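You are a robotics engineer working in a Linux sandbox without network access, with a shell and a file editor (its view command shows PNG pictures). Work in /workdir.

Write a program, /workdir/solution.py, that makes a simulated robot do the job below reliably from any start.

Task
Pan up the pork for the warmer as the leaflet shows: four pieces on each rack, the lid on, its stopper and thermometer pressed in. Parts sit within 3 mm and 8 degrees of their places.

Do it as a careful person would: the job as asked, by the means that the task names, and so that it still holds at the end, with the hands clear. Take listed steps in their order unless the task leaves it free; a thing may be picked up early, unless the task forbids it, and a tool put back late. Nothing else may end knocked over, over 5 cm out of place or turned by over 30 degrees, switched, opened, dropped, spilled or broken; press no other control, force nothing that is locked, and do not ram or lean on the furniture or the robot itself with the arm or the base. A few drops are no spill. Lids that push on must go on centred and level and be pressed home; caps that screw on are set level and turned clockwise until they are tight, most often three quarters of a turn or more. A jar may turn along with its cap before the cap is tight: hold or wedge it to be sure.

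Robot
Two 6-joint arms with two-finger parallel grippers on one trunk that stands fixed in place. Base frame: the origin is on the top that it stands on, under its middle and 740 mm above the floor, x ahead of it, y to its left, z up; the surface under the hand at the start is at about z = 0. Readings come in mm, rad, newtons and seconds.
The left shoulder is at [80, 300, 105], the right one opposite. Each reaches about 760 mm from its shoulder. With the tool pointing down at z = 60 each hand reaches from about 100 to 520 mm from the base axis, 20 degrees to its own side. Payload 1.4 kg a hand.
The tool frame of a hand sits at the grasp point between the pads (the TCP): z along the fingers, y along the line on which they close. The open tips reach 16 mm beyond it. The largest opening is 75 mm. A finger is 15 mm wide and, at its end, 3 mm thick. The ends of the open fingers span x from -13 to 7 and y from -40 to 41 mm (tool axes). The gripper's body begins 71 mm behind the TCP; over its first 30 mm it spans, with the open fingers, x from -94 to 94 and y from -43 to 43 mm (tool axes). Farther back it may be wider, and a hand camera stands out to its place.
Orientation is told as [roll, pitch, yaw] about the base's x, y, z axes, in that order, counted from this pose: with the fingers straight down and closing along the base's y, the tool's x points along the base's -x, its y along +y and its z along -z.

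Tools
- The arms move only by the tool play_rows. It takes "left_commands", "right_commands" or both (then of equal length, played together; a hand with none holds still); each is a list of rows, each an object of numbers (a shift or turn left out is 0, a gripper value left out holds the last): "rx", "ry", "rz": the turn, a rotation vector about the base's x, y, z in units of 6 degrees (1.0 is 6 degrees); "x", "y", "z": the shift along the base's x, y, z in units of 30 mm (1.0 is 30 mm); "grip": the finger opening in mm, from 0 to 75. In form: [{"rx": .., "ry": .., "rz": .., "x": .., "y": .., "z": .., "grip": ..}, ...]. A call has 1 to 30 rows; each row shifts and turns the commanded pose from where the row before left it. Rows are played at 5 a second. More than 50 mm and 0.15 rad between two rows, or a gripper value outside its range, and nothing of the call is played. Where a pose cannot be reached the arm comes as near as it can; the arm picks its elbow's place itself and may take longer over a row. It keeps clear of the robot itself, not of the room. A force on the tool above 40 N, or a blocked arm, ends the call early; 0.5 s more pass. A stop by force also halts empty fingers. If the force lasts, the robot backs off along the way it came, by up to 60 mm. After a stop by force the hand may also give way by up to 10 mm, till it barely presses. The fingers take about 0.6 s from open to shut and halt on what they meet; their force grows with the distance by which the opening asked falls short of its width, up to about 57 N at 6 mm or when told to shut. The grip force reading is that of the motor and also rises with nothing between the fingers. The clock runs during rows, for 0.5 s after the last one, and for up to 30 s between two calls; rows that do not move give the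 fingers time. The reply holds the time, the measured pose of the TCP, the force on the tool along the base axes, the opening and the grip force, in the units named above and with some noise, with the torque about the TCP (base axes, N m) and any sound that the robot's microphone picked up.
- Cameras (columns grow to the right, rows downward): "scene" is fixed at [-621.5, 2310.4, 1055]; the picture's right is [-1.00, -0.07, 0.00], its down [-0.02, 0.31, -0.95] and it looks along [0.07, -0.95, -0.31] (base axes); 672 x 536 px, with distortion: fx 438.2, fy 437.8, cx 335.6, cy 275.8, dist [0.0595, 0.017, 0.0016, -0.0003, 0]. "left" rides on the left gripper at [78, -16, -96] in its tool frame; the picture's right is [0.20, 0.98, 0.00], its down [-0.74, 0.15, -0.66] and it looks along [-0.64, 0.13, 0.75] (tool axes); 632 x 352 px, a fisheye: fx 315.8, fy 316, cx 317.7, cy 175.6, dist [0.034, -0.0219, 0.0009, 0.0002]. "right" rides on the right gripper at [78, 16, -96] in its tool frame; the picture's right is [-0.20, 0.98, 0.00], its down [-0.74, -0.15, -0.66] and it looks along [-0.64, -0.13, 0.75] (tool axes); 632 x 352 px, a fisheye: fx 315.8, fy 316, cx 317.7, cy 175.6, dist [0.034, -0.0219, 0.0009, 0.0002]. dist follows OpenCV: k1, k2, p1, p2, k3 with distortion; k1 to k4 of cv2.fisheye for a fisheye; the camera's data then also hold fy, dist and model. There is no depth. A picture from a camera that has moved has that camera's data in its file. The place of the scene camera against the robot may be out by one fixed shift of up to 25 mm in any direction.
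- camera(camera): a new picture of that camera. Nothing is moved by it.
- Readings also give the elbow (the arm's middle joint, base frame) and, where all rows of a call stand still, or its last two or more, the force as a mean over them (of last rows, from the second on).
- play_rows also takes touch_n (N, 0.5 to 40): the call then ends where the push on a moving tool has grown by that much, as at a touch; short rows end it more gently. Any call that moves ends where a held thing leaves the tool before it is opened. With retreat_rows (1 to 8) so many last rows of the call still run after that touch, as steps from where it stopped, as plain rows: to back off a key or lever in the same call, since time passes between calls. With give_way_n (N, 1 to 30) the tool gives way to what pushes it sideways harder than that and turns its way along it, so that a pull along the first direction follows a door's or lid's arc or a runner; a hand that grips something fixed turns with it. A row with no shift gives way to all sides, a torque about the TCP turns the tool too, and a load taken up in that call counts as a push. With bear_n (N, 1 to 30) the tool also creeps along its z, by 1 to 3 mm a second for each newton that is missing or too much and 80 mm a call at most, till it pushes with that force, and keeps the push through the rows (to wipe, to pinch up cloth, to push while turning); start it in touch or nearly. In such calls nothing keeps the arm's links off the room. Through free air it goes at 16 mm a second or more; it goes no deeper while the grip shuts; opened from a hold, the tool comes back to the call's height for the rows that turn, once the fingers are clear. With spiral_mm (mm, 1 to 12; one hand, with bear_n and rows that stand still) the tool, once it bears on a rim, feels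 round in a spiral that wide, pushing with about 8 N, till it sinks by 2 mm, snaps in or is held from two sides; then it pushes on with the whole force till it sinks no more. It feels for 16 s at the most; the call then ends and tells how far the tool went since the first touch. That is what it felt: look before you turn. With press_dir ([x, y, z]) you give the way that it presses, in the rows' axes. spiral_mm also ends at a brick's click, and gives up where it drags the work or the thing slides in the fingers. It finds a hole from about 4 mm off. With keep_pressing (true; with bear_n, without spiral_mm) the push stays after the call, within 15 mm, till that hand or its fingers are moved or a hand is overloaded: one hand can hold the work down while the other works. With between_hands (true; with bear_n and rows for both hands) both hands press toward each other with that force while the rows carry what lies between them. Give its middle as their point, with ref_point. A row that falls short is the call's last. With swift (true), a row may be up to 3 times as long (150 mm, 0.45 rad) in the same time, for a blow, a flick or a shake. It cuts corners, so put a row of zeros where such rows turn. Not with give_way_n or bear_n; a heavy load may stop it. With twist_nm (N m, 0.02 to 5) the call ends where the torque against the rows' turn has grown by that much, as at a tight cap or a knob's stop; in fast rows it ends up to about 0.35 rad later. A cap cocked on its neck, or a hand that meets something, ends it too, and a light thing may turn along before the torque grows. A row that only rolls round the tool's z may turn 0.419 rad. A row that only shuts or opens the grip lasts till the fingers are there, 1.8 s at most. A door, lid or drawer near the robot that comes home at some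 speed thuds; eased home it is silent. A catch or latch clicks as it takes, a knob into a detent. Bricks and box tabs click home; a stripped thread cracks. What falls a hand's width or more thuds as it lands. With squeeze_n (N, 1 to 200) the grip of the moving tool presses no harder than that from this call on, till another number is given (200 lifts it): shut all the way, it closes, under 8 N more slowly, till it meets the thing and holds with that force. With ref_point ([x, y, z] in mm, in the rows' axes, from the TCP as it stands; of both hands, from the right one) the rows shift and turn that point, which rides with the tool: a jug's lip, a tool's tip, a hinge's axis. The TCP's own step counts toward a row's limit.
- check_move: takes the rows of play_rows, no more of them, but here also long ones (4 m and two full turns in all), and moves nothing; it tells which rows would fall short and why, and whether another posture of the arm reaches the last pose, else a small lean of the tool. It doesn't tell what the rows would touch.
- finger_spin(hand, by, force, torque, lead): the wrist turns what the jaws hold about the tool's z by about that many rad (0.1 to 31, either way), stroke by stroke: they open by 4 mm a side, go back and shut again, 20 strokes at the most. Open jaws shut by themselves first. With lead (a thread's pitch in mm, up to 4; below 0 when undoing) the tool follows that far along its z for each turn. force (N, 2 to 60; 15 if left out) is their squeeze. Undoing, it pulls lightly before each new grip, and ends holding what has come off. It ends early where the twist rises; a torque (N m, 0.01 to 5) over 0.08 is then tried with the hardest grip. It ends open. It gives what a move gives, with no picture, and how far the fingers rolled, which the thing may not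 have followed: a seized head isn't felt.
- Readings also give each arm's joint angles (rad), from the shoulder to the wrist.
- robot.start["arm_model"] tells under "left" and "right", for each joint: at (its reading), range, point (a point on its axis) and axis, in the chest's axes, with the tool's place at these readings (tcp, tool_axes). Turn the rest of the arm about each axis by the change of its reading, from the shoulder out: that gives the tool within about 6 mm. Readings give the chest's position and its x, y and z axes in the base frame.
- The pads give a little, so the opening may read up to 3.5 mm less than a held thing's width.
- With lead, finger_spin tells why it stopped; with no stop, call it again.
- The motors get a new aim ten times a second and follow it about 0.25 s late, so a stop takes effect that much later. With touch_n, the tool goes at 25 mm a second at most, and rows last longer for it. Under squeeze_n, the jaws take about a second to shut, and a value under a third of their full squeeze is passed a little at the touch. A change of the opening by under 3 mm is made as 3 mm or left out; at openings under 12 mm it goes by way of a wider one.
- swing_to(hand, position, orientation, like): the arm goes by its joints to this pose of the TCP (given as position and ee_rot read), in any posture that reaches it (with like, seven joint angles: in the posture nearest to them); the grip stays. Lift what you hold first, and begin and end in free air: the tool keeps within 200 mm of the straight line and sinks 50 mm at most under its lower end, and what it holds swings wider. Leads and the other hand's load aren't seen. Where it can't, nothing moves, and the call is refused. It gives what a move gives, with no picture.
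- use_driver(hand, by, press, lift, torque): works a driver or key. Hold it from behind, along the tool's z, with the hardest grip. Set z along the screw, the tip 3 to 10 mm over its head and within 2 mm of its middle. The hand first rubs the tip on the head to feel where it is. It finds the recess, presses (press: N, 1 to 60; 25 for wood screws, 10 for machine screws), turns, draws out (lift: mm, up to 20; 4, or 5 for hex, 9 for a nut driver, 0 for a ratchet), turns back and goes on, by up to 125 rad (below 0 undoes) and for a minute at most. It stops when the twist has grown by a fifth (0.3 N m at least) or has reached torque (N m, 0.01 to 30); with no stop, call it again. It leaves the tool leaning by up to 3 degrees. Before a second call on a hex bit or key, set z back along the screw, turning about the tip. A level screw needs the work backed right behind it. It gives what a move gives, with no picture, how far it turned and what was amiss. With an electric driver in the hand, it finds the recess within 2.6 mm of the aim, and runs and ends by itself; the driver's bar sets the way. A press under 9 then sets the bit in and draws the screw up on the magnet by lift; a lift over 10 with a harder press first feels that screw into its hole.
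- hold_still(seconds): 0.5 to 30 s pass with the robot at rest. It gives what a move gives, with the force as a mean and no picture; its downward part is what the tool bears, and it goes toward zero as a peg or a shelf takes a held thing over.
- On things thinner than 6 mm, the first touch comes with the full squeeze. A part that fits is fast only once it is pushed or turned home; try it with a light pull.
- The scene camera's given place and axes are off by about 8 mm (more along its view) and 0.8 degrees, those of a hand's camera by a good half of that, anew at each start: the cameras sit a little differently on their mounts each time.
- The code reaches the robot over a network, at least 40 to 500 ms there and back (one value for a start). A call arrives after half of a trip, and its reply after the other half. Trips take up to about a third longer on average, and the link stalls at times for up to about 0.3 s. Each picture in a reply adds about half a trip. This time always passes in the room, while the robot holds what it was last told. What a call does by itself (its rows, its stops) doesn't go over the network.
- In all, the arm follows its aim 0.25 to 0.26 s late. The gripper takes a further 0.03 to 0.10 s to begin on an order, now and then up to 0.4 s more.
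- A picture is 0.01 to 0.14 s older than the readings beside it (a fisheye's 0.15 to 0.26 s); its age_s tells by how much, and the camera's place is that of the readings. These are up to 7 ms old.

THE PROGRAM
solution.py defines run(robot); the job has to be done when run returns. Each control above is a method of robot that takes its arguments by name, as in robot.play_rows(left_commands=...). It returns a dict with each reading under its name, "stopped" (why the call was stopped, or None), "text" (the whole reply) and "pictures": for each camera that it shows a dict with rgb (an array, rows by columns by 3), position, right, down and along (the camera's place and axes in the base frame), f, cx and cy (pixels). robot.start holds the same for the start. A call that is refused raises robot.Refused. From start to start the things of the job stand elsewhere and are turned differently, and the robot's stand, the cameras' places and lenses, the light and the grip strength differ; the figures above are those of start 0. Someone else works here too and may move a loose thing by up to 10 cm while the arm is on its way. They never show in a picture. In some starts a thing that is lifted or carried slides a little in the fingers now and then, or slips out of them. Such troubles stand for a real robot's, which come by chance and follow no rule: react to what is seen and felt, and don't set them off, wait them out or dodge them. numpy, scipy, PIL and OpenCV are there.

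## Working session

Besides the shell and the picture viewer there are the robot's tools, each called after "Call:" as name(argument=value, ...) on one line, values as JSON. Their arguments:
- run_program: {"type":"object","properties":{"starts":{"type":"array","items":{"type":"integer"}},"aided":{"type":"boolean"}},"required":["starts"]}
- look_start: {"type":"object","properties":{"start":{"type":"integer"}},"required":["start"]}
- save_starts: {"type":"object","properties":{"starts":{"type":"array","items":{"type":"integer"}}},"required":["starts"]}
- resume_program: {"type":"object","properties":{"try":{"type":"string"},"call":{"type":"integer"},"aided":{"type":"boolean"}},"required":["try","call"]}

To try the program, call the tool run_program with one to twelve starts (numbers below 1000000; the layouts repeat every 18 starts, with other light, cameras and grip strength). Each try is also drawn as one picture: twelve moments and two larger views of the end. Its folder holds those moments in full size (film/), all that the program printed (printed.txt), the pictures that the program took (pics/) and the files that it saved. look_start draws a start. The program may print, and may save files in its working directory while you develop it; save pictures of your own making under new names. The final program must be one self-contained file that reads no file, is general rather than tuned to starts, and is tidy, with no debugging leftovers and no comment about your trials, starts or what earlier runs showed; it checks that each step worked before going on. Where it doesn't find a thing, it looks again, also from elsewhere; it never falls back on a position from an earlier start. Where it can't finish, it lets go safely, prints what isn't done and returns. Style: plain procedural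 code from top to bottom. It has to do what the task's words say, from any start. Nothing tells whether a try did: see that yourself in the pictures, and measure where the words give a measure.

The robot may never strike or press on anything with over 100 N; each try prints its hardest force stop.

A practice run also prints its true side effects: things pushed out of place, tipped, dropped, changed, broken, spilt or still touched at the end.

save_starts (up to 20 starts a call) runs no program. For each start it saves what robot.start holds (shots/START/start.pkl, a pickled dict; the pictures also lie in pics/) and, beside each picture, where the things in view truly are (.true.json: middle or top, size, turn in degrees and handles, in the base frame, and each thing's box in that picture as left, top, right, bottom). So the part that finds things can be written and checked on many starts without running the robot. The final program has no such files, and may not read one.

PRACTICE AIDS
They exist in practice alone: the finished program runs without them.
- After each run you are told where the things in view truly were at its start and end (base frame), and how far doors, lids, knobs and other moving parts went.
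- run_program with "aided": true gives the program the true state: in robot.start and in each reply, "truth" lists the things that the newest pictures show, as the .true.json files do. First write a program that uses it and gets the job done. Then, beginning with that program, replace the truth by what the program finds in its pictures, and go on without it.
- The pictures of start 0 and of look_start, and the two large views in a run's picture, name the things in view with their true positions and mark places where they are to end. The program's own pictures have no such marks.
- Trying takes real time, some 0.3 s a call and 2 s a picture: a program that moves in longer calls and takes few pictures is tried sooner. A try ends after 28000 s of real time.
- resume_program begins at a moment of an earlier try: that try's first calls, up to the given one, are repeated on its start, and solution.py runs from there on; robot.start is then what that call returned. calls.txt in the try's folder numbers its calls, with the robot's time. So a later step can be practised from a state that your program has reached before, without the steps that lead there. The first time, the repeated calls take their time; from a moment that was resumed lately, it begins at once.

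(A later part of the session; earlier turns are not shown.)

```bash
cd /workdir; cat src/f_find.py src/f_roll.py src/g_space.py
```

```text
# ------------------------------------------------------------------ finding things

WANTED = [PAN, GRATE, LOW_RACK, TALL_RACK, LID, HOLDER, LEAFLET] + [PORK] * 8 + [STOPPER, THERMOMETER]
SMALL = ("pork", "stopper", "thermometer")
ON_TABLE = np.array([60, 60, 0.3, 0.1 * DEG, 0.1 * DEG, 0.5])


def supports(world, thing):
    return solids(other for other in world.things if other is not thing and other.kind in (GRATE, PAN, LID, LOW_RACK, TALL_RACK))


def doubt(world, thing, pose):
    """The sizes of the errors of a pose that a search has given; pork may lie aslant on an edge."""
    kind = thing.kind
    if kind is PORK:
        ends = carry(pose, np.array([(x, 0, 0) for x in np.linspace(-52, 52, 9)]))
        gaps = distance_to(supports(world, thing), ends, 5)
        level = gaps.max() < 3 or (gaps.min() > 5 and abs(pose[2, 3]) < 3)
        return np.array([12, 12, 2 if level else 7, 1 * DEG, (1 if level else 12) * DEG, 12 * DEG])
    return np.array([12, 12, 5, 2 * DEG, 2 * DEG, 0.01]) if kind.name in SMALL else ON_TABLE


def middle(kind, pose):
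    return carry(pose, UP[None] * (kind.slabs[:, 2] + kind.slabs[:, 5]).max() / 2)[0]


def onto_support(world, thing, pose, eye):
    """Slide a small thing along the line of sight until it stands on something."""
    if thing.kind.name not in SMALL:
        return pose
    ray = middle(thing.kind, pose) - eye
    steps = (np.arange(150, -1, -3.0) - pose[2, 3])[:, None] / ray[2] * ray
    stands = np.r_[distance_to(supports(world, thing), pose[:3, 3] + steps[:-1], 1) < 1, True]
    return shift(*steps[stands.argmax()]) @ pose


def sightings(world, view, things, centre, radius, floor=0.0):
    """Search one picture for things of these kinds; gives the fits that are worth a closer look."""
    aim(world, view)
    cache, results = {}, []
    for thing in things:
        kind = thing.kind
        for pose in search(view, kind, shift(z=floor), centre, radius, 9 if kind is PORK else 3, cache):
            pose = onto_support(world, thing, pose, view.camera[:3, 3])
            effect = arm_effect(world, view.arm, view.joints, pose[:3, 3])
            spread = (effect @ world.spread @ effect.T + turned_spread(pose, doubt(world, thing, pose))
                      + fit_noise(kind, pose[:3, 3] - view.camera[:3, 3]))
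            found = fit(view, kind, pose, spread, blinds(world, thing)[:1], pose)
            if found.score < 0.6 * kind.needed or found.surprise > 20:
                continue
            if kind.twins:
                found = best_twin(view, kind, found.pose, blinds(world, thing)[:1])[1]
            if found.score > kind.needed and found.share > 0.35:
                results.append(Record(kind=kind, view=view, rest=pose, seen=inverse(view.camera) @ found.pose,
                                      quality=found.score * np.sqrt(found.share)))
    return sorted(results, key=lambda sighting: -sighting.quality)


def headed_like(pose, like):
    return pose @ turn(2, np.pi) if pose[:3, 0] @ like[:3, 0] < 0 else pose


def seen_pose(world, sighting):
    """Where a sighting puts its thing now."""
    aim(world, sighting.view)
    return sighting.view.camera @ sighting.seen


def adopt(world, thing, sighting):
    """Start a thing's estimate from a sighting, unless another thing is there."""
    pose = seen_pose(world, sighting)
    others = solids(other for other in world.things if other is not thing and other.kind is not HOLDER)
    if distance_to(others, middle(thing.kind, pose)[None], 0)[0] < 0:
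        return False
    rest = shift(*pose[:2, 3], sighting.rest[2, 3]) @ turn(2, heading(pose))
    forget(world, thing, rest, doubt(world, thing, rest))
    return observe(world, sighting.view, thing, pose).good


def agreement(world, views, thing):
    """Fit a thing in all views, nearest first; how much more speaks for its being there than against it."""
    ordered = sorted(views, key=lambda view: length(view.camera[:3, 3] - thing.pose[:3, 3]))
    fits = [observe(world, view, thing) for view in ordered if length(view.camera[:3, 3] - thing.pose[:3, 3]) < 680]
    return sum(found.share * (1 if found.good else -1) for found in fits)


def sight_table(world, views, things):
    """Search what each view shows of the table."""
    kinds = list({thing.kind.name: thing for thing in things}.values())
    results = []
    for view in views:
        ahead = view.camera[:3, 2] - 0.15 * view.camera[:3, 1]
        centre = view.camera[:3, 3] + ahead * min(view.camera[2, 3] / max(-ahead[2], 0.1), 500)
        results += sightings(world, view, kinds, centre, 390)
    return sorted(results, key=lambda sighting: -sighting.quality)


def calibrate(world, landmarks, candidates):
    """Learn the arms' errors from sightings of the parts that can be told from a single picture."""
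    left = candidates
    for _ in range(2):
        waiting, left = left, []
        for sighting in waiting:
            thing, memory = next(thing for thing in landmarks if thing.kind is sighting.kind), remember(world)
            if not (adopt(world, thing, sighting) if thing.pose is None
                    else observe(world, sighting.view, thing, headed_like(seen_pose(world, sighting), thing.pose)).good):
                recall(world, memory)
                left.append(sighting)
    for thing in landmarks:
        thing.pose = None
    world.spread *= 4


def identify(world, views, things, candidates):
    """Give each thing the best of the sightings that the other views bear out."""
    for thing in things:
        for sighting in [sighting for sighting in candidates if sighting.kind is thing.kind]:
            candidates.remove(sighting)
            memory = remember(world)
            if adopt(world, thing, sighting) and agreement(world, views, thing) > 0.5:
                break
            recall(world, memory)


# ------------------------------------------------------------------ how a piece of pork is rolled

# A piece looks much the same in all of its rests, so each piece has odds for its roll about its length.
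ROLLS = np.array([0, 41, -41, 88, -88, 124, -124, 180]) * DEG
STEADINESS = np.array([8, 0.3, 0.3, 1, 1, 1, 1, 1])
AFTER_A_TUMBLE = np.array([0, 0.08, 0.08, 0.16, 0.16, 0.23, 0.23, 0.06])
WORTH_A_TEST = np.array([np.inf, 0.3, 0.3, 0.15, 0.15, 0.02, 0.02, 0.04])
WIDTH_BY_ROLL = np.array([0, 10, 20, 27, 48, 56, 68, 76]) * DEG, (41.0, 42.3, 43.7, 44.0, 43.0, 41.4, 40.4, 38.1)


def rolled(angle):
    return shift(z=PORK_AXIS) @ turn(0, angle) @ shift(z=-PORK_AXIS)


def likelihood(miss, sigma):
    return np.exp(-0.5 * (miss / sigma) ** 2)


def roll_odds(thing):
    odds = thing.odds * thing.outline_odds
    return odds / odds.sum()


def suspected_roll(thing):
    """The way, 1 or -1, in which a piece may well lie rolled; 0 if it is taken to be upright."""
    doubts = roll_odds(thing) / WORTH_A_TEST
    return np.sign(ROLLS[doubts.argmax()]) if doubts.max() > 1 else 0


def tumble(thing, chance):
    thing.odds = (1 - chance) * thing.odds / thing.odds.sum() + chance * AFTER_A_TUMBLE


def note_rest(world, thing):
    """A piece that is found at a new spot may have tumbled, above all if it has come off the grate."""
    if length(thing.pose[:3, 3] - thing.lay) > 20:
        grate = solids(other for other in world.things if other.kind is GRATE)
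        tumble(thing, 0.25 if distance_to(grate, thing.pose[None, :3, 3], 25)[0] > 25 else 0.02)
    thing.lay = thing.pose[:3, 3]


def note_outline(thing, spots):
    """Seen from above, the ends of a rolled piece bend toward its flat side."""
    x, y = (spots - spots.mean(0)).T
    bend = (y - x * (x @ y) / (x @ x)) @ x ** 2 / (x @ x)
    thing.outline_odds = likelihood(bend - 0.95 * np.sin(ROLLS), 0.6) + 0.01


def note_pinch(arm, thing):
    """A piece is a little wider or narrower between the fingers as it is rolled against them."""
    _, y, z = (inverse(thing.pose) @ tool_pose(arm))[:3, 1]
    widths = np.interp(np.arcsin(np.abs(np.sin(ROLLS - np.arctan2(z, y)))), *WIDTH_BY_ROLL)
    thing.odds = thing.odds * (likelihood(arm.opening - widths, 0.7) + 0.004)


def odds_after_tipping(odds, angle):
    """A piece that is let go rolls into a rest close by, a steady one above all."""
    chances = STEADINESS * likelihood((ROLLS[:, None] - angle - ROLLS + np.pi) % (2 * np.pi) - np.pi, 25 * DEG)
    return odds @ (chances / chances.sum(1, keepdims=True))


# ------------------------------------------------------------------ free space

WALL_X = 768.0
TABLE = (shift(), np.array([slab(1500, 1500, 0, -500, 0)]))
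WALL = (shift(WALL_X), np.array([slab(500, 1500, 0, 0, 1500, 500)]))
FIXTURES = [(shift(), np.array([slab(55, 55, 55, 0, 110), slab(32, 32, 32, 0, 900)]))]
FIXTURES += [(mount(hand), np.array([slab(100, 36, 0, -105, -98), slab(40, 40, 40, -105, 35), slab(85, 85, 85, -30, 45)])) for hand in SIDE]
UPPER_ARM_BALLS = [(1, 0, 0, z, 36) for z in (60, 110, 160, 210)]
ARM_BALLS = ([(2, 0, 0, 0, 42)] + [(2, -60, 0, z, 34) for z in (45, 95, 145, 195, 245)]
             + [(3, 0, 0, 37, 36), (4, 0, 0, 0, 36), (5, 0, 0, 42, 32)])
LEVERS = np.array([400, 400, 350, 230, 190, 130])
MARGIN_ON_THE_WAY, BENT_ELBOW = 18.0, 0.75


def hand_balls(arm, opening):
    """Balls that fill the gripper and its camera, as rows of link, x, y, z and radius."""
    balls = [(x, y, -86, 16) for x in (-9, -32, -55, -78) for y in (-27, 0, 27)] + [(25, 0, -105, 18), (55, 0, -112, 18)]
    balls += [(*carry(arm.camera, np.array([[x, y, -12]]))[0], 13) for x in (-9, 9) for y in (-9, 9)]
    for z in (14.5, 10, 5, 0, -6, -13, -21, -30, -40, -51, -63):
        back, radius = (np.interp(-z, (-16, 10.4, 53.3), values) for values in ((-5.5, -27, -64), (1.3, 3.8, 12.7)))
        count = round((6.7 - back) / max(2 * radius, 5) + 0.5)
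        balls += [(x, side * (opening / 2 + radius), z, radius) for side in (1, -1)
                  for x in np.linspace(back + radius, 6.7 - radius, count)]
    return np.insert(balls, 0, 6, axis=1)


def hull(kind):
    """Points on the edges of a thing's slabs."""
    spacing = np.clip(kind.slabs[:, 3:5].max() / 6, 8, 18)
    return np.vstack([strip(loop(half_x + corner, half_y + corner, corner, z + side * half_z, x, y), spacing)[:, :3]
                      for x, y, z, half_x, half_y, half_z, corner, _ in kind.slabs for side in (-1, 1)])


def placed_balls(frames, balls):
    balls = np.array(balls, float)
    frames = frames[..., balls[:, 0].astype(int), :3, :]
    return np.einsum("...ij,...j->...i", frames[..., :3], balls[:, 1:4]) + frames[..., 3], balls[:, 4]


def obstacles(world, skip=None):
    return [TABLE, WALL] + FIXTURES + solids(thing for thing in world.things if thing is not skip) + world.unexplored


def other_arm(world, arm):
    return world.arms["left" if arm.hand == "right" else "right"]


def as_solid(arm):
    balls = UPPER_ARM_BALLS + ARM_BALLS + [(6, x, 0, z, 48) for x, z in ((-55, -75), (0, -75), (65, -100), (-10, -20))]
    centres, radii = placed_balls(true_links(arm, arm.joints), balls)
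    return shift(), np.array([slab(r, r, r, z - r, z + r, x, y) for (x, y, z), r in zip(centres, radii)])


def clearance(arm, joints, around, opening, load=None):
    """The gap that the arm, and the points of a load in its tool frame, leave at each of these postures."""
    balls = [ARM_BALLS, hand_balls(arm, opening)]
    if load is not None:
        balls.append(np.c_[np.full(len(load), 6), load, np.zeros(len(load))])
    gaps = []
    for batch in np.array_split(joints, len(joints) // 100 + 1):
        frames = true_links(arm, batch)
        centres, radii = placed_balls(frames, np.vstack(balls))
        gap = distance_to(around, centres, 62)
        own, own_radii = placed_balls(frames, UPPER_ARM_BALLS)
        hand = slice(len(ARM_BALLS), None)
        gap[:, hand] = np.minimum(gap[:, hand], (length(centres[:, hand, None] - own[:, None]) - own_radii).min(-1))
        gaps.append((gap - radii).min(-1))
    return np.concatenate(gaps)


def like_failures(arm, tools):
    """How much these poses of the tool resemble those in which something went wrong."""
    return sum(np.exp(-np.sum(((tools - failed)[..., :3, :] / [0.4, 0.4, 0.4, 100]) ** 2, (-2, -1))) for failed in arm.failures)


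def load_of(arm):
    return carry(arm.held.grip, hull(arm.held.kind)) if arm.held else None


def route(world, arm, goal, opening):
    """Postures from the present one to goal whose straight connections are free and keep a load level."""
    around = obstacles(world, arm.held) + [as_solid(other_arm(world, arm))]
    ends, load, opening = np.array([arm.joints, goal]), load_of(arm), max(opening, arm.opening)
    end_gaps = clearance(arm, ends, around, opening, load) - 1.5

    def tilts(joints):
        return np.arccos(np.clip((links(arm.hand, joints)[:, 6] @ arm.held.grip)[:, 2, 2], -1, 1))

    def free(joints):
        needed = np.minimum((end_gaps + 0.08 * length((joints[:, None] - ends) * LEVERS)).min(1), MARGIN_ON_THE_WAY)
        level = tilts(joints) < tilts(ends).max() + leeway * arm.held.kind.sway if arm.held else True
        return level & (clearance(arm, joints, around, opening, load) > needed)

    def connected(first, second):
        return free(np.linspace(first, second, int(length((second - first) * LEVERS) / 12) + 2)).all()

    for leeway in (1, 1, 2, 3):
        if connected(*ends):
            return ends
        shares = np.clip(world.random.uniform(-0.3, 1.3, (400, 1)), 0, 1)
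        strays = world.random.normal((0, -0.2, -0.1, 0, 0, 0), 0.35, (400, 6)) * world.random.uniform(0.2, 1.3, (400, 1))
        vias = ends[0] + shares * (ends[1] - ends[0]) + strays
        vias = vias[(joint_room(vias) > 0.08) & (vias[:, 2] > BENT_ELBOW)]
        nodes = np.vstack([ends, vias[free(vias)][:90]])
        costs, checked = length((nodes[:, None] - nodes) * LEVERS) + 80, set()
        while len(checked) < 300:
            totals, previous = dijkstra(costs, indices=1, return_predecessors=True)
            if np.isinf(totals[0]):
                break
            path = [0]
            while path[-1] != 1:
                path.append(previous[path[-1]])
            for edge in set(zip(path, path[1:])) - checked:
                checked.add(edge)
                if not connected(*nodes[list(edge)]):
                    costs[edge] = costs[edge[::-1]] = np.inf
                    break
            else:
                return nodes[path]
    raise Setback("no free way for the " + arm.hand + " arm")
```

```bash
cd /workdir; cat src/h_move.py src/i_look.py
```

```text
# ------------------------------------------------------------------ moves

ROW_KEYS, ROW_UNIT = ("x", "y", "z", "rx", "ry", "rz"), np.array([30, 30, 30, 6 * DEG, 6 * DEG, 6 * DEG])
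PARKED = np.array([-1.3, -0.3, 1.5, 1.4, 1.57, 0.0])
STIFFNESS = np.array([80, 80, 80, 10, 10, 10])


def send(world, arm, steps, opening=None, **options):
    """Play up to 30 shifts and turns of the tool."""
    grip = {} if opening is None else {"grip": float(opening)}
    rows = [dict(zip(ROW_KEYS, (step / ROW_UNIT).tolist()), **grip) for step in steps]
    return note(world, world.robot.play_rows(**{arm.hand + "_commands": rows}, **options))


def shortfall(reply):
    return max(map(float, re.findall(r"short by ([\d.]+) mm", reply["text"])), default=0.0)


def play(world, arm, steps, opening=None, **options):
    """Play shifts and turns of the tool; any stop is a setback."""
    for first in range(0, len(steps), 30):
        reply = send(world, arm, steps[first:first + 30], opening, **options)
        if reply["stopped"]:
            raise Setback(f"the {arm.hand} arm was stopped: {reply['stopped']}")
        if shortfall(reply) > 6:
            raise Setback(f"the {arm.hand} arm fell short of its goal")


def weight(arm):
    return 9.81 * arm.held.kind.mass if arm.held else 0.0


def braced(arm, joints, push=0.0):
    """The angles to command so that the soft joints stay at these under the load and a push straight down."""
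    frames = true_links(arm, joints)
    per_newton = (weight_torques(arm.hand, frames, 1 / 9.81) - weight_torques(arm.hand, frames)) / STIFFNESS
    return joints + np.multiply(push - weight(arm), per_newton)


def steps_through(arm, postures):
    tools = links(arm.hand, postures)[:, 6]
    return [difference(after, before) for before, after in zip(tools, tools[1:])]


def eased(rows):
    """Shares of a way at the ends of at least this many rows, of which the first and the last are short."""
    sizes = np.r_[0, 0.5, np.ones(max(int(np.ceil(rows)) - 1, 0)), 0.5]
    return np.cumsum(sizes) / sizes.sum()


def travel(world, arm, goal, opening=None):
    """Go to a posture by a free way."""
    if joint_room(goal) < 0:
        raise Setback(f"out of the {arm.hand} arm's reach")
    for _ in range(2):
        postures = braced(arm, route(world, arm, goal, opening or 0))
        pace, steps = (32, 0.1) if arm.held else (46, 0.14), []
        for start, end in zip(postures, postures[1:]):
            shares = np.linspace(0, 1, 40)
            bits = np.reshape(steps_through(arm, start + np.outer(shares, end - start)), (-1, 2, 3))
            rows = np.r_[0, np.cumsum((length(bits) / pace).max(1))]
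            steps += steps_through(arm, start + np.outer(np.interp(eased(rows[-1]) * rows[-1], rows, shares), end - start))
        play(world, arm, steps + [np.zeros(6)], opening)
        if length(steps_through(arm, np.array([arm.joints, goal]))[0][:3]) < 20:
            break


def step_to(arm, tool):
    """The shift and turn to command so that the tool truly gets to this pose."""
    joints = joints_for(arm, tool) - arm.slack
    if joint_room(joints) < -0.03:
        raise Setback(f"out of the {arm.hand} arm's reach")
    return steps_through(arm, braced(arm, np.array([arm.joints, joints])))[0]


def slide(world, arm, tool, pace=15.0, **options):
    """Move the tool straight to a pose, by pace mm a row."""
    step = step_to(arm, tool)
    shares = np.diff(eased(max(length(step[:3]) / pace, length(step[3:]) / 0.06)))
    play(world, arm, np.r_[shares, 0][:, None] * step, **options)


def settle(world, arm, tool, within=0.6):
    """Take out what friction and sag have left of a move; false, and eased off again, if something is in the way."""
    lag = np.zeros(6)
    for allowed in within * np.linspace(1, 2.6, 10):
        if length(step_to(arm, tool) * [1, 1, 0.5, 40, 40, 40]) < allowed:
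            break
        slide(world, arm, tool)
        lag += step_to(arm, tool)
        if length(lag[:3]) > 11:
            play(world, arm, [-lag / 3] * 3)
            return False
    return True


def grip(world, arm, opening, squeeze=200):
    play(world, arm, [np.zeros(6)], opening, squeeze_n=squeeze)


def take_weight(world, arm):
    """Brace the arm for the thing that it has just gripped, without moving the tool."""
    play(world, arm, steps_through(arm, braced(arm, arm.joints, np.linspace(weight(arm), 0, 3)[:, None])) + [np.zeros(6)])


def can_be_commanded(arm, postures, opening):
    """Which postures the robot accepts as an aim: those within its joints' ranges and clear of its own body."""
    return (joint_room(postures) > 0) & (clearance(arm, postures, FIXTURES, opening) > 6)


def press(world, arm, most):
    """Push straight down, harder and harder, and ease off again; true if something snapped home."""
    postures, snapped, done = braced(arm, arm.joints, np.arange(0, most + 1, 2)[:, None]), False, 0
    last = np.r_[can_be_commanded(arm, postures, arm.opening), False].argmin() - 1
    while not snapped and done < last:
        reply = send(world, arm, steps_through(arm, postures[done:min(done + 2, last) + 1]) + [np.zeros(6)])
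        snapped = "snap" in reply["text"]
        if reply["stopped"]:
            return snapped
        if shortfall(reply) > 3:
            break
        done = min(done + 2, last)
    play(world, arm, steps_through(arm, postures[np.r_[done:0:-2, 0]]) + [np.zeros(6)])
    return snapped


def make_room(world, arm):
    """Get the other arm out of this one's way."""
    other = other_arm(world, arm)
    if length((other.joints - PARKED) * LEVERS) > 40:
        travel(world, other, PARKED)


# ------------------------------------------------------------------ looking

SURVEY = [((-1.4, -0.2, 1.4, 1.4, 1.2, 1.9), 75), ((-1.3, 0.5, 0.7, 1.4, 0.8, 1.9), 75),
          ((-0.5, -0.4, 1.8, 1.4, 0.7, 1.9), 75), ((-0.7, 0.0, 1.4, 1.3, 0.6, 1.9), 0),
          ((0.3, 0.4, 0.8, 1.4, 1.1, 1.9), 0), ((0.3, 0.1, 1.3, 1.2, 0.7, 1.9), 0),
          ((0.3, -0.3, 1.75, 1.4, 1.57, 0.0), 75), ((1.2, -0.6, 2.0, 1.4, 2.6, -1.9), 0),
          ((0.2, -0.2, 1.7, 1.4, 2.5, -1.9), 0), ((-0.6, -0.1, 1.5, 1.4, 2.2, -1.5), 75)]
WANDER = np.array([0.25, 0.25, 0.05, 0.02 * DEG, 0.02 * DEG, 0.1 * DEG])
PLAY_IN_THE_FINGERS = np.array([1.2, 0.4, 1.2, 1 * DEG, 2.5 * DEG, 1.5 * DEG])


def missing(world):
    return [thing for thing in world.things if thing.pose is None]


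def note_table(world):
    """The table reaches at least as far to the sides as the things on it."""
    sides = np.concatenate([carry(thing.pose, hull(thing.kind))[:, 1] for thing in world.things if thing.pose is not None])
    world.table = np.array([(0, sides.min()), (WALL_X - 20, sides.max())])


def tour(world, stray=0.0):
    """Pictures of the whole table from both hands."""
    views = []
    for arm in (world.arms["right"], world.arms["left"]):
        make_room(world, arm)
        for posture, opening in SURVEY:
            travel(world, arm, posture + stray * world.random.uniform(-1, 1, 6), opening)
            views.append(take_view(world, arm))
            if opening:
                find_camera_mount(arm, views[-1])
    return views


def find_missing(world, views):
    """Search pictures for the things that have no pose; the large ones first, for the others may stand on them."""
    for small in (False, True):
        things = [thing for thing in missing(world) if (thing.kind.name in SMALL) == small]
        if things:
            identify(world, views, things, sight_table(world, views, things))


def survey(world):
    """Find all things and the errors of the arms."""
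    for kind in WANTED:
        add_thing(world, kind)
    world.unexplored = [(shift(), np.array([slab(350, 900, 0, 0, 100, 480)]))]
    views = tour(world)
    landmarks = [thing for thing in world.things if thing.kind in (PAN, GRATE, LOW_RACK, TALL_RACK)]
    candidates = sight_table(world, views, landmarks)
    calibrate(world, landmarks, candidates)
    identify(world, views, landmarks, candidates)
    find_missing(world, views)
    if missing(world):
        find_missing(world, tour(world, 0.1))
    world.unexplored = []
    note_table(world)


def follow(world, view, thing):
    """Search a picture for a thing that is no longer where it was; what it carries goes along."""
    memory, before = remember(world), thing.pose
    floor = before[2, 3] if thing.place else 0.0
    for sighting in sightings(world, view, [thing], before[:3, 3], 140, floor):
        if adopt(world, thing, sighting):
            if thing.kind.period == np.pi:
                thing.pose = headed_like(thing.pose, before)
            for rider in riders(world, thing):
                forget(world, rider, thing.pose @ inverse(before) @ rider.pose, NEAR / 2)
            return True
        recall(world, memory)
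    return False


def skin_in_sight(world, view, thing):
    """The points of a piece's skin that a picture shows squarely, and which of them look like meat."""
    samples = carry_edges(thing.pose, thing.kind.skin)
    samples = samples[np.sum(unit(view.camera[:3, 3] - samples[:, :3]) * samples[:, 9:12], 1) > 0.4]
    points = samples[in_sight(view, samples, blinds(world, thing)[0]), :3]
    if len(points) < 0.25 * len(samples):
        return points[:0], np.zeros(0, bool)
    return points, sample(view.images[MEAT], project(carry(inverse(view.camera), points))) > 0.5


def mottle_at(view, points):
    """The pattern of meat at points in the tool frame, scaled so that equal patterns have the product 1."""
    values = sample(view.images[MOTTLE], project(carry(inverse(view.arm.camera), points)))
    return unit(values - values.mean(-1, keepdims=True))


def note_mottle(world, arm, thing):
    """Note how the piece that has just been taken looks; false if there is no meat between the fingers."""
    view = take_view(world, arm)
    points, is_meat = skin_in_sight(world, view, thing)
    thing.marks = carry(inverse(tool_pose(arm)), points[is_meat])
    thing.mottle = mottle_at(view, thing.marks) if is_meat.any() else None
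    return is_meat.sum() >= 0.5 * len(points)


def track_grip(view, thing):
    """See by its mottle how a held piece has slid and turned between the fingers."""
    if thing.mottle is None:
        return False
    best = np.zeros(3)
    for size, counts in ((1, (9, 9, 21)), (0.3, (7, 7, 11)), (0.08, (5, 5, 7))):
        tries = best + size * np.array(list(product(*(np.linspace(-1, 1, count) for count in counts))))
        moves = turn(1, tries[:, 2] * 40 * DEG)
        moves[:, [0, 2], 3] = 12 * tries[:, :2]
        matches = mottle_at(view, carry(moves, thing.marks)) @ thing.mottle
        index = np.argmax(matches - 0.12 * length(tries) ** 2)
        best = tries[index]
    if matches[index] > 0.45:
        thing.grip = moves[index] @ thing.first_grip
        thing.pose = tool_pose(view.arm) @ thing.grip
    return matches[index] > 0.45


def refit_grip(world, view, thing):
    """See how the held thing sits in the fingers; if it is not as it was taken, it has slid."""
    tool = view.camera @ inverse(view.arm.camera)
    expected = tool @ thing.first_grip
    lever = np.kron(np.eye(2), tool[:3, :3])
    lever[:3, 3:] = np.cross(tool[:3, :3].T, expected[:3, 3] - carry(tool, 8 * UP[None])).T
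    noise = fit_noise(thing.kind, expected[:3, 3] - view.camera[:3, 3])
    for slid, looseness in enumerate((1, np.array([6, 1, 6, 2, 4, 2]))):
        spread = lever @ np.diag((looseness * PLAY_IN_THE_FINGERS) ** 2) @ lever.T
        found = fit(view, thing.kind, expected, spread + noise, blinds(world, thing))
        if found.score > thing.kind.needed and found.surprise < 16:
            if slid or is_exact(thing.kind):
                thing.pose = nudge(expected, spread @ np.linalg.solve(spread + noise, found.step))
                thing.grip = inverse(tool) @ thing.pose
            if slid:
                thing.first_grip = thing.grip
            return True
    return False


def verify(world, view, thing):
    """Whether a picture shows a thing where it is expected, and whether it shows clearly that it has gone."""
    if thing.kind is PORK:
        _, is_meat = skin_in_sight(world, view, thing)
        return is_meat.sum() > 0.6 * len(is_meat), is_meat.sum() < 0.4 * len(is_meat)
    found = (observe if is_exact(thing.kind) else examine)(world, view, thing)
    return found.good, found.share > 0.6 and found.score < 0.4 * thing.kind.needed


def look(world, arm, wanted=None):
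    """Take a picture and bring all that it shows up to date; what has clearly gone, or is wanted, is searched for."""
    view, lost = take_view(world, arm), []
    for thing in sorted(world.things, key=lambda thing: (thing.kind.roughness, thing.kind is PAN)):
        thing.seen = False
        if thing is arm.held:
            thing.seen = track_grip(view, thing) if thing.kind is PORK else refit_grip(world, view, thing)
        elif thing.pose is not None and not thing.covered and length(thing.pose[:3, 3] - view.camera[:3, 3]) < 480:
            loosen(world, thing, WANDER)
            thing.seen, gone = verify(world, view, thing)
            if (gone and not thing.place) or (thing is wanted and not thing.seen and thing.kind is not PORK):
                lost.append(thing)
    for thing in lost:
        thing.seen = follow(world, view, thing)
        thing.checked = False
    return view


def viewpoint(world, points, distance, directions, stray, used):
    """An empty hand and a posture from which it sees some points, from near one of the directions but a new one."""
    centre, offers = points.mean(0), []
    screens = solids(thing for thing in world.things if thing.kind.opaque)
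    for arm in [arm for arm in world.arms.values() if not arm.held]:
        wished = unit(world.random.choice(directions, 8000))
        away = unit(world.random.normal(wished, (stray, stray, 0)))
        cameras = np.tile(np.eye(4), (len(away), 1, 1))
        cameras[:, :3, :3] = Rotation.random(len(away), world.random).as_matrix()
        cameras[:, :3, 3] = centre + away * distance * world.random.uniform(0.9, 1.25, (len(away), 1))
        joints = joints_for(arm, cameras @ inverse(arm.camera))
        good = np.flatnonzero((joint_room(joints) > 0.08) & (np.sum(cameras[:, :3, 2] * away, 1) < -0.6))
        hidden = 1 - in_picture(Record(camera=cameras[good], free=free_pixels(arm)), points).mean(1)
        sight_lines = centre + away[good, None] * np.linspace(60, distance, 12)[:, None]
        costs = 5000 * hidden + length((joints[good] - arm.joints) * LEVERS) + 500 * length(away - wished)[good] ** 2
        costs += sum(800 * np.exp(-(length(away[good] - side) / 0.4) ** 2) for side in used)
        costs += 2000 * (distance_to(screens, sight_lines, 5).min(1) < 5)
        costs += 500 * like_failures(arm, cameras[good] @ inverse(arm.camera)) + 600 * (joints[good, 2] < BENT_ELBOW)
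        free = clearance(arm, joints[good], obstacles(world), arm.opening) > MARGIN_ON_THE_WAY
        offers += [(cost, arm, joints[index], away[index]) for cost, index in zip(costs[free], good[free])]
    if not offers and stray < 0.5:
        return viewpoint(world, points, distance, directions, stray + 0.2, used)
    if not offers:
        raise Setback("no place to look from")
    _, arm, posture, side = min(offers, key=lambda offer: offer[0])
    used.append(side)
    return arm, posture


def surroundings(thing, margin):
    """A grid of points at half a thing's height that reaches beyond it by a margin."""
    half = (np.abs(thing.kind.slabs[:, :2]) + thing.kind.slabs[:, 3:5] + thing.kind.slabs[:, 6:7]).max(0) + margin
    grid = np.array(list(product(np.linspace(-1, 1, 9) * half[0], np.linspace(-1, 1, 5) * half[1], [0])))
    return carry(thing.pose, grid + middle(thing.kind, shift()))


def look_at(world, thing, points, distance, directions=(UP,), stray=0.02, used=None):
    """Go and look at a thing from where these points are in view."""
    arm, posture = viewpoint(world, points, distance, directions, stray, [] if used is None else used)
    make_room(world, arm)
    travel(world, arm, posture)
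    return look(world, arm, thing)


def inspect(world, thing):
    """Measure a thing from straight above; if it isn't there, look from several sides and at last on the whole table."""
    near, before, used = 190 if thing.kind.name in SMALL else 280, thing.pose, []
    for margin, distance, stray in ((10, near, 0.02), (30, 240, 0.4), (80, 320, 0.4), (80, 320, 0.4), (80, 320, 0.4)):
        view = look_at(world, thing, surroundings(thing, margin), distance, stray=stray, used=used)
        if thing.kind is PORK:
            found = examine(world, view, thing)
            thing.seen = (found.good and found.surprise < 10) or follow(world, view, thing) or thing.seen
        if thing.seen:
            break
    else:
        thing.pose = thing.place = None
        return find_missing(world, tour(world, 0.1))
    if thing.kind is PORK:
        note_rest(world, thing)
        if len(used) == 1:
            measure_pork(world, view, thing)
    if thing.kind.twins and not riders(world, thing):
        aim(world, view)
        thing.pose = thing.pose @ best_twin(view, thing.kind, thing.pose, blinds(world, thing))[0]
    if thing.kind is LID and thing.place:
        points = np.vstack([surroundings(thing, 10), surroundings(thing.place.parent, 20)])
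        corners = np.array(list(product((-0.5, 0.5), (-0.5, 0.5), [0.75]))) @ thing.pose[:3, :3].T
        look_at(world, thing, points, 360, corners, 0.1)
    thing.checked = len(used) == 1 or length((thing.pose - before)[:3, 3]) < 5
```

```bash
cd /workdir; cat src/j_plan.py src/l_job.py
```

```text
# ------------------------------------------------------------------ grasps and plans

BACKED_OFF = shift(15, 0, -65)
FIRST_LIFT, MOST_SAG = 45.0, 41.0
NO_PLAN = Record(cost=np.inf)
RELAY_COSTS = {"stopper": 4.0, "thermometer": 12.0}
PARKED_ARM = np.array([slab(125, 125, 125, 0, 350)])


def grasp_family(points, tip_depth, opening, pitches, tilts=(0, 1, 1), yaws=(0,), leeway=0):
    """Grasps round each (x, z, cost) point of a thing, which the finger tips pass by tip_depth.

    The hand pitches about the line on which it closes and tilts across it; both are given in
    degrees as the largest angle, the step, and the angle that counts as one unit of cost.
    Gaps may be leeway mm tighter than usual.
    """
    poses, costs = [], []
    for (x, z, cost), yaw, pitch, tilt in product(points, yaws, *(np.arange(-most, most + 1, step) for most, step, _ in (pitches, tilts))):
        beyond = np.clip((tip_depth - 6 * abs(np.sin(pitch * DEG))) / np.cos(pitch * DEG), 3.5, 14)
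        poses.append(shift(x, 0, z) @ turn(2, yaw * DEG) @ turn(0, tilt * DEG) @ turn(1, pitch * DEG) @ FINGERS_DOWN @ shift(z=beyond - 16))
        costs.append(cost + (pitch / pitches[2]) ** 2 + abs(tilt) / tilts[2])
    return Record(poses=np.array(poses), costs=np.array(costs), opening=opening, leeway=leeway)


def set_handling(kind, *families, width, alike=2, squeeze=200, sway=12 * DEG, engages=8, press=0):
    """How a kind is held, the usual grasps first; it is alike in so many headings and bears a tilt of sway on the way."""
    vars(kind).update(families=families, width=width, turns=turn(2, np.arange(alike) * 2 * np.pi / alike), squeeze=squeeze,
                      sway=sway, engages=engages, press=press)


set_handling(PORK, grasp_family([(0, 20, 0)], 10.5, 56, (50, 10, 40), (10, 10, 8)),
             grasp_family([(0, 20, 4), (0, 26, 4.5), (0, 30, 6), (-15, 26, 6), (15, 26, 6)], 10.5, 50, (50, 10, 40), (30, 10, 12)),
             width=42, squeeze=25, sway=np.pi)
TIPPING, TIPPING_ANGLE = grasp_family([(0, PORK_AXIS, 0)], 7, 55, (30, 10, 25), (43, 86, 60), leeway=1.5), 65 * DEG
set_handling(LOW_RACK, grasp_family([(0, LOW_DECK + 22, 0)], 12, 36, (48, 8, 40), yaws=[90]), width=4)
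set_handling(TALL_RACK, grasp_family([(0, TALL_DECK + 22, 0)], 12, 36, (48, 8, 40), yaws=[90]), width=4)
set_handling(LID, grasp_family([(0, HANDLE_Z, 0)], 14, 44, (49, 7, 50), (49, 7, 60), yaws=[0, 180]), width=12, alike=1, engages=14)
set_handling(STOPPER, grasp_family([(0, 21, 0)], 7, 31, (56, 4, 30)), width=16, alike=36, sway=np.pi, engages=12, press=22)
set_handling(THERMOMETER, grasp_family([(0, 32, 0), (0, 35, 1)], 5, 58, (56, 4, 40)),
             grasp_family([(0, 32, 4)], 7, 58, (56, 4, 40), (32, 8, 8)), width=42, alike=36, sway=np.pi, engages=25, press=18)


def pose_of(place):
    return place.parent.pose @ place.offset if place.parent else place.offset


def stroke_costs(arm, strokes, around, opening, wanted, leeway):
    """What tight joints and tight gaps make strokes of four tool poses cost; infinite where they can't be made."""
    costs = np.full(wanted.shape, np.inf)
    joints = joints_for(arm, strokes[wanted])
    room, gap = joint_room(joints).min(1), np.zeros(len(joints))
    reached = room > 0.05 - leeway / 100
    gap[reached] = clearance(arm, joints[reached].reshape(-1, 6), around, opening).reshape(-1, 4).min(1) + leeway
    costs[wanted] = np.where(gap > 0.5, 4 * np.maximum(0.25 - room, 0) + 0.15 * np.maximum(7 - gap, 0), np.inf)
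    return costs


def stroke(pose, step):
    return np.array([nudge(pose, share * step) for share in np.linspace(0, 1, 4)])


def force_costs(arm, tools, push, opening):
    """What a push, or a pull if negative, costs: the more the wrist yields the more, and much if it can't be commanded."""
    joints = joints_for(arm, tools)
    aims = braced(arm, joints, push + weight(arm))
    here, there = (links(arm.hand, angles)[..., 6, :3, 3] for angles in (joints, aims))
    possible = can_be_commanded(arm, aims, opening) & (there[..., 2] - here[..., 2] < MOST_SAG)
    return 3 * length(aims - joints) + 5 * ~possible


def access(world, arm, thing, pose, family, rise=None):
    """Per grasp, the best way to have a hand at a thing with this pose and to get both away from there.

    With a rise the thing must go straight up by so much; without, it may also come toward the arm.
    Where the wrist can't keep it level that high, it may tip a little on the way.
    """
    kind, around = thing.kind, obstacles(world, thing) + [(mount(other_arm(world, arm).hand), PARKED_ARM)]
    turns, grasps, leeway = kind.turns, family.poses, family.leeway
    tools = pose @ turns[:, None] @ grasps
    balls = hand_balls(arm, family.opening)
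    fits = (distance_to([(shift(), kind.slabs)], carry(grasps, balls[:, 1:4]), 20) > balls[:, 4] - 3 * leeway).all(1)
    backing = tools[:, :, None] @ stroke(shift(), difference(BACKED_OFF, shift()))
    costs = stroke_costs(arm, backing, around, family.opening, np.tile(fits, (len(turns), 1)), leeway)
    reached, push = np.isfinite(costs), kind.press if rise and kind.press else -9.81 * kind.mass
    costs[reached] += 2 * like_failures(arm, tools[reached]) + force_costs(arm, tools[reached], push, kind.width)
    lifts, lift_costs = np.zeros(costs.shape + (4, 4)), np.full(costs.shape, np.inf)
    inward, points = unit((mount(arm.hand) - pose)[:3, 3] * [1, 1, 0]), hull(kind)
    for slant, tip in [(0, 0), (0, 7), (0, 12)] if rise else [(0, 0), (0.4, 0), (0.9, 0)]:
        poses = stroke(pose, np.r_[(rise or FIRST_LIFT) * (UP * (1 + tip / 60) + slant * inward), tip * DEG * np.cross(UP, inward)])
        if slant == 0 or distance_to(around, carry(poses[1:], points), 4).min() > 3:
            wanted, lift = np.isfinite(costs) & np.isinf(lift_costs), poses @ inverse(pose)
            lifts[wanted] = lift[-1]
            lift_costs[wanted] = stroke_costs(arm, lift @ tools[:, :, None], around, kind.width, wanted, leeway)[wanted] + slant + tip / 4
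    best = (costs + lift_costs).argmin(0), np.arange(len(grasps))
    return Record(family=family, costs=(costs + lift_costs)[best], turns=turns[best[0]], lifts=lifts[best],
                  joints=np.nan_to_num(solve_joints(arm.hand, tools[best])))


def transfer(arm, thing, place, taking, giving):
    family = taking.family
    costs = family.costs + taking.costs + giving.costs + np.sum((giving.joints - taking.joints)[:, 3:] ** 2, 1) / 12
    best = costs.argmin()
    return Record(arm=arm, thing=thing, place=place, cost=costs[best], lift=taking.lifts[best], opening=family.opening,
                  grasp=taking.turns[best] @ family.poses[best], roll=0.0)


def is_possible(way):
    return np.isfinite(way.costs).any()


def loose(world, kind):
    return [thing for thing in world.things if thing.kind is kind and not thing.place and thing.pose is not None]


def cheapest(plans):
    return min(plans, key=lambda plan: plan.cost, default=NO_PLAN)


def free_spots(world, thing):
    """Places on the grate or the table where a thing would lie free, those between the arms first; pork may need room to roll."""
    grate = next(other for other in world.things if other.kind is GRATE)
    around, points = obstacles(world, thing), hull(thing.kind)
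    draws = world.random.uniform((90, -300, 0), (560, 620, np.pi), (3000, 3))
    draws = draws[np.argsort(np.hypot(draws[:, 0] - 280, draws[:, 1]) * world.random.uniform(1, 3, len(draws)))]
    for room, (x, y, yaw) in product((45, 30, 15) if suspected_roll(thing) else (15,), draws):
        pose = shift(x, y) @ turn(2, yaw)
        footprint = carry(pose, points)
        on_grate = thing.kind is PORK and np.all(np.abs(carry(inverse(grate.pose), footprint)[:, :2]) + room < (161, 143))
        on_table = np.all((footprint[:, :2] > world.table[0]) & (footprint[:, :2] < world.table[1]))
        others = [solid for solid in around if solid is not TABLE and not (on_grate and solid[1] is GRATE.slabs)]
        pose[2, 3] = GRATE_TOP if on_grate else 0
        if on_table and distance_to(others, carry(pose, points), room).min() > room:
            yield Record(kind=thing.kind, parent=None, offset=pose, rise=None)


def relays(world, thing, places, family, roll=0.0):
    """Plans that bring a thing to a free spot from which an arm can take it on to one of the places, and undo a roll."""
    arms, plans = list(world.arms.values()), []
    taking = {arm: access(world, arm, thing, thing.pose @ rolled(roll), family) for arm in arms}
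    takers = [arm for arm in arms if is_possible(taking[arm])]
    if not takers:
        return []
    for later in thing.kind.families:
        giving = {(arm, place): access(world, arm, thing, pose_of(place), later, place.rise) for arm in arms for place in places}
        if any(map(is_possible, giving.values())):
            break
    for spot in islice(free_spots(world, thing), 60):
        there = {arm: access(world, arm, thing, spot.offset, later) for arm in arms}
        onward = cheapest(transfer(arm, thing, place, there[arm], giving[arm, place]) for arm in arms for place in places)
        if np.isfinite(onward.cost):
            spot.offset[2, 3] += 8 if roll else 0
            plan = cheapest(transfer(arm, thing, spot, taking[arm], there[arm] if family is later
                                     else access(world, arm, thing, spot.offset, family)) for arm in takers)
            plan.cost = RELAY_COSTS.get(thing.kind.name, 2.5) + plan.cost / 3 + onward.cost + 0.5 * (spot.offset[2, 3] < GRATE_TOP)
            plan.grasp, plan.roll = rolled(roll) @ plan.grasp, roll
            plans += [plan] * int(np.isfinite(plan.cost))
        if len(plans) == 10:
            break
    return plans


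def choose_transfer(world, things, places):
    """The best way to get one of these things to one of these places, or to a spot on the way there."""
    kind, arms, plans = things[0].kind, list(world.arms.values()), []
    for family in kind.families:
        taking = {(arm, thing): access(world, arm, thing, thing.pose, family) for arm in arms for thing in things}
        giving = {(arm, place): access(world, arm, things[0], pose_of(place), family, place.rise) for arm in arms for place in places}
        plans += [transfer(arm, thing, place, taking[arm, thing], giving[arm, place]) for arm in arms for thing in things for place in places]
        if cheapest(plans).cost > RELAY_COSTS.get(kind.name, 2.5) + 1:
            easiest = min(things, key=lambda thing: min((family.costs + taking[arm, thing].costs).min() for arm in arms))
            plans += relays(world, easiest, places, family)
        if cheapest(plans).cost < 6.5:
            break
    return cheapest(plans)


def clearing(world, thing):
    """Plans that take the loose part which lies closest to a thing out of the way."""
    points = carry(thing.pose, hull(thing.kind))
    gaps = {(other, place): distance_to(solids([other]), points, 80).min() for step in world.steps for place in step[:1]
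            for other in loose(world, place.kind) if other is not thing}
    return [plan for other, place in sorted(gaps, key=gaps.get)[:1] if gaps[other, place] < 80
            for plan in relays(world, other, [place], other.kind.families[0])]


def ways_forward(world, things, places):
    """Plans toward getting one of these things to one of these places: for upright ones first, then for rolled ones."""
    upright = [thing for thing in things if not suspected_roll(thing)]
    for choice in filter(None, ([thing for thing in upright if thing.checked], [thing for thing in upright if not thing.checked])):
        yield choose_transfer(world, choice, places)
    doubtful = [thing for thing in things if suspected_roll(thing)]
    for thing in doubtful:
        yield cheapest(relays(world, thing, places, TIPPING, suspected_roll(thing) * TIPPING_ANGLE))
    for family, thing in product(PORK.families, doubtful):
        yield cheapest(relays(world, thing, places, family))


def choose_lid_heading(world, places):
    """The lid fits either way round: take the way in which it and then its fittings are easiest to put on."""
    seat, costs = places[0], []
    for offset in (seat.offset, seat.offset @ turn(2, np.pi)):
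        memory, seat.offset, total = remember(world), offset, 0.0
        for place in places:
            for thing in loose(world, place.kind):
                total += min(choose_transfer(world, [thing], [place]).cost, 30)
                thing.pose = pose_of(place)
        recall(world, memory)
        costs.append(total)
    if costs[0] < costs[1]:
        seat.offset = seat.offset @ turn(2, np.pi)


# ------------------------------------------------------------------ the job

LID_SEAT = 55.0
SLOTS = (-104.7, -40.0, 40.0, 104.7)
GOOD_ENOUGH = np.array([2.0, 3.0, 5 * DEG])


def steps_of_the_leaflet(world):
    """The places to fill, step by step."""
    pan, low_rack, tall_rack, lid = (next(thing for thing in world.things if thing.kind is kind)
                                     for kind in (PAN, LOW_RACK, TALL_RACK, LID))

    def place(kind, parent, offset, rise):
        return Record(kind=kind, parent=parent, offset=offset, rise=rise)

    def slots(rack, deck, rise):
        return [place(PORK, rack, shift(x, 0, deck + 1.2) @ turn(2, np.pi / 2), rise) for x in SLOTS]

    return [[place(LOW_RACK, pan, shift(z=PAN_FLOOR), 78)], slots(low_rack, LOW_DECK, 65),
            [place(TALL_RACK, pan, shift(z=PAN_FLOOR), 78)], slots(tall_rack, TALL_DECK, 52),
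            [place(LID, pan, shift(z=LID_SEAT), 50)],
            [place(STOPPER, lid, shift(-GROMMET_X, 0, GROMMET_Z - 7.9), 30)],
            [place(THERMOMETER, lid, shift(GROMMET_X, 0, GROMMET_Z - 21.5), 40)]]


def is_off(thing):
    """Whether a placed thing should be taken again; what has snapped in is not."""
    if thing.kind.press:
        return thing.checked and not thing.snapped and (thing.corrections < 2 or misfit(thing)[1] > 2)
    return thing.checked and np.any(misfit(thing) > GOOD_ENOUGH * (3 if thing.corrections > 2 else 1))


def advance(world, things, places):
    """Take one step toward getting one of these things to one of these places; false if there is none."""
    plan = next((plan for plan in ways_forward(world, things, places) if np.isfinite(plan.cost)), NO_PLAN)
    unchecked = [thing for thing in things if not thing.checked]
    if plan is NO_PLAN and unchecked:
        inspect(world, unchecked[0])
        return True
    if plan is NO_PLAN:
        plan = cheapest(plan for thing in things for plan in clearing(world, thing))
    if plan is NO_PLAN:
        return False
    if plan.thing.checked:
        attempt(world, plan)
    else:
        inspect(world, plan.thing)
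    return True


def fill(world, places):
    """Put a thing at each place, inspect them all and correct those that are off."""
    kind, parent = places[0].kind, places[0].parent
    for _ in range(12 + 16 * len(places)):
        placed = [thing for thing in world.things if thing.place in places]
        empty = [place for place in places if place not in [thing.place for thing in placed]]
        off, unchecked = [thing for thing in placed if is_off(thing)], [thing for thing in placed if not thing.checked]
        try:
            if parent.pose is None or (empty and not loose(world, kind)):
                find_missing(world, tour(world, 0.1))
            elif off or empty:
                if not advance(world, *((off[:1], [off[0].place]) if off else (loose(world, kind), empty))):
                    return False
            elif unchecked:
                inspect(world, unchecked[0])
            else:
                return True
        except Setback as setback:
            print("setback:", setback)
    return False


def assemble(world):
    """Follow the leaflet; gives the steps that are not done."""
    world.steps = steps = steps_of_the_leaflet(world)
    for number, places in enumerate(steps):
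        if places[0].kind is LID:
            choose_lid_heading(world, [step[0] for step in steps[number:]])
        if not fill(world, places):
            return steps[number:]
        if places[0].kind in (TALL_RACK, LID):
            for thing in world.things:
                thing.covered = thing.place is not None and thing.place not in places
    lid_place = steps[-1][0].parent.place
    steps[-1][0].parent.checked = False
    return [] if fill(world, [lid_place]) else [[lid_place]]


def run(robot):
    world = new_world(robot)
    survey(world)
    for places in assemble(world):
        print(f"not done: {places[0].kind.name} on the {places[0].parent.kind.name}")
    for arm in world.arms.values():
        with suppress(Setback):
            make_room(world, arm)
```

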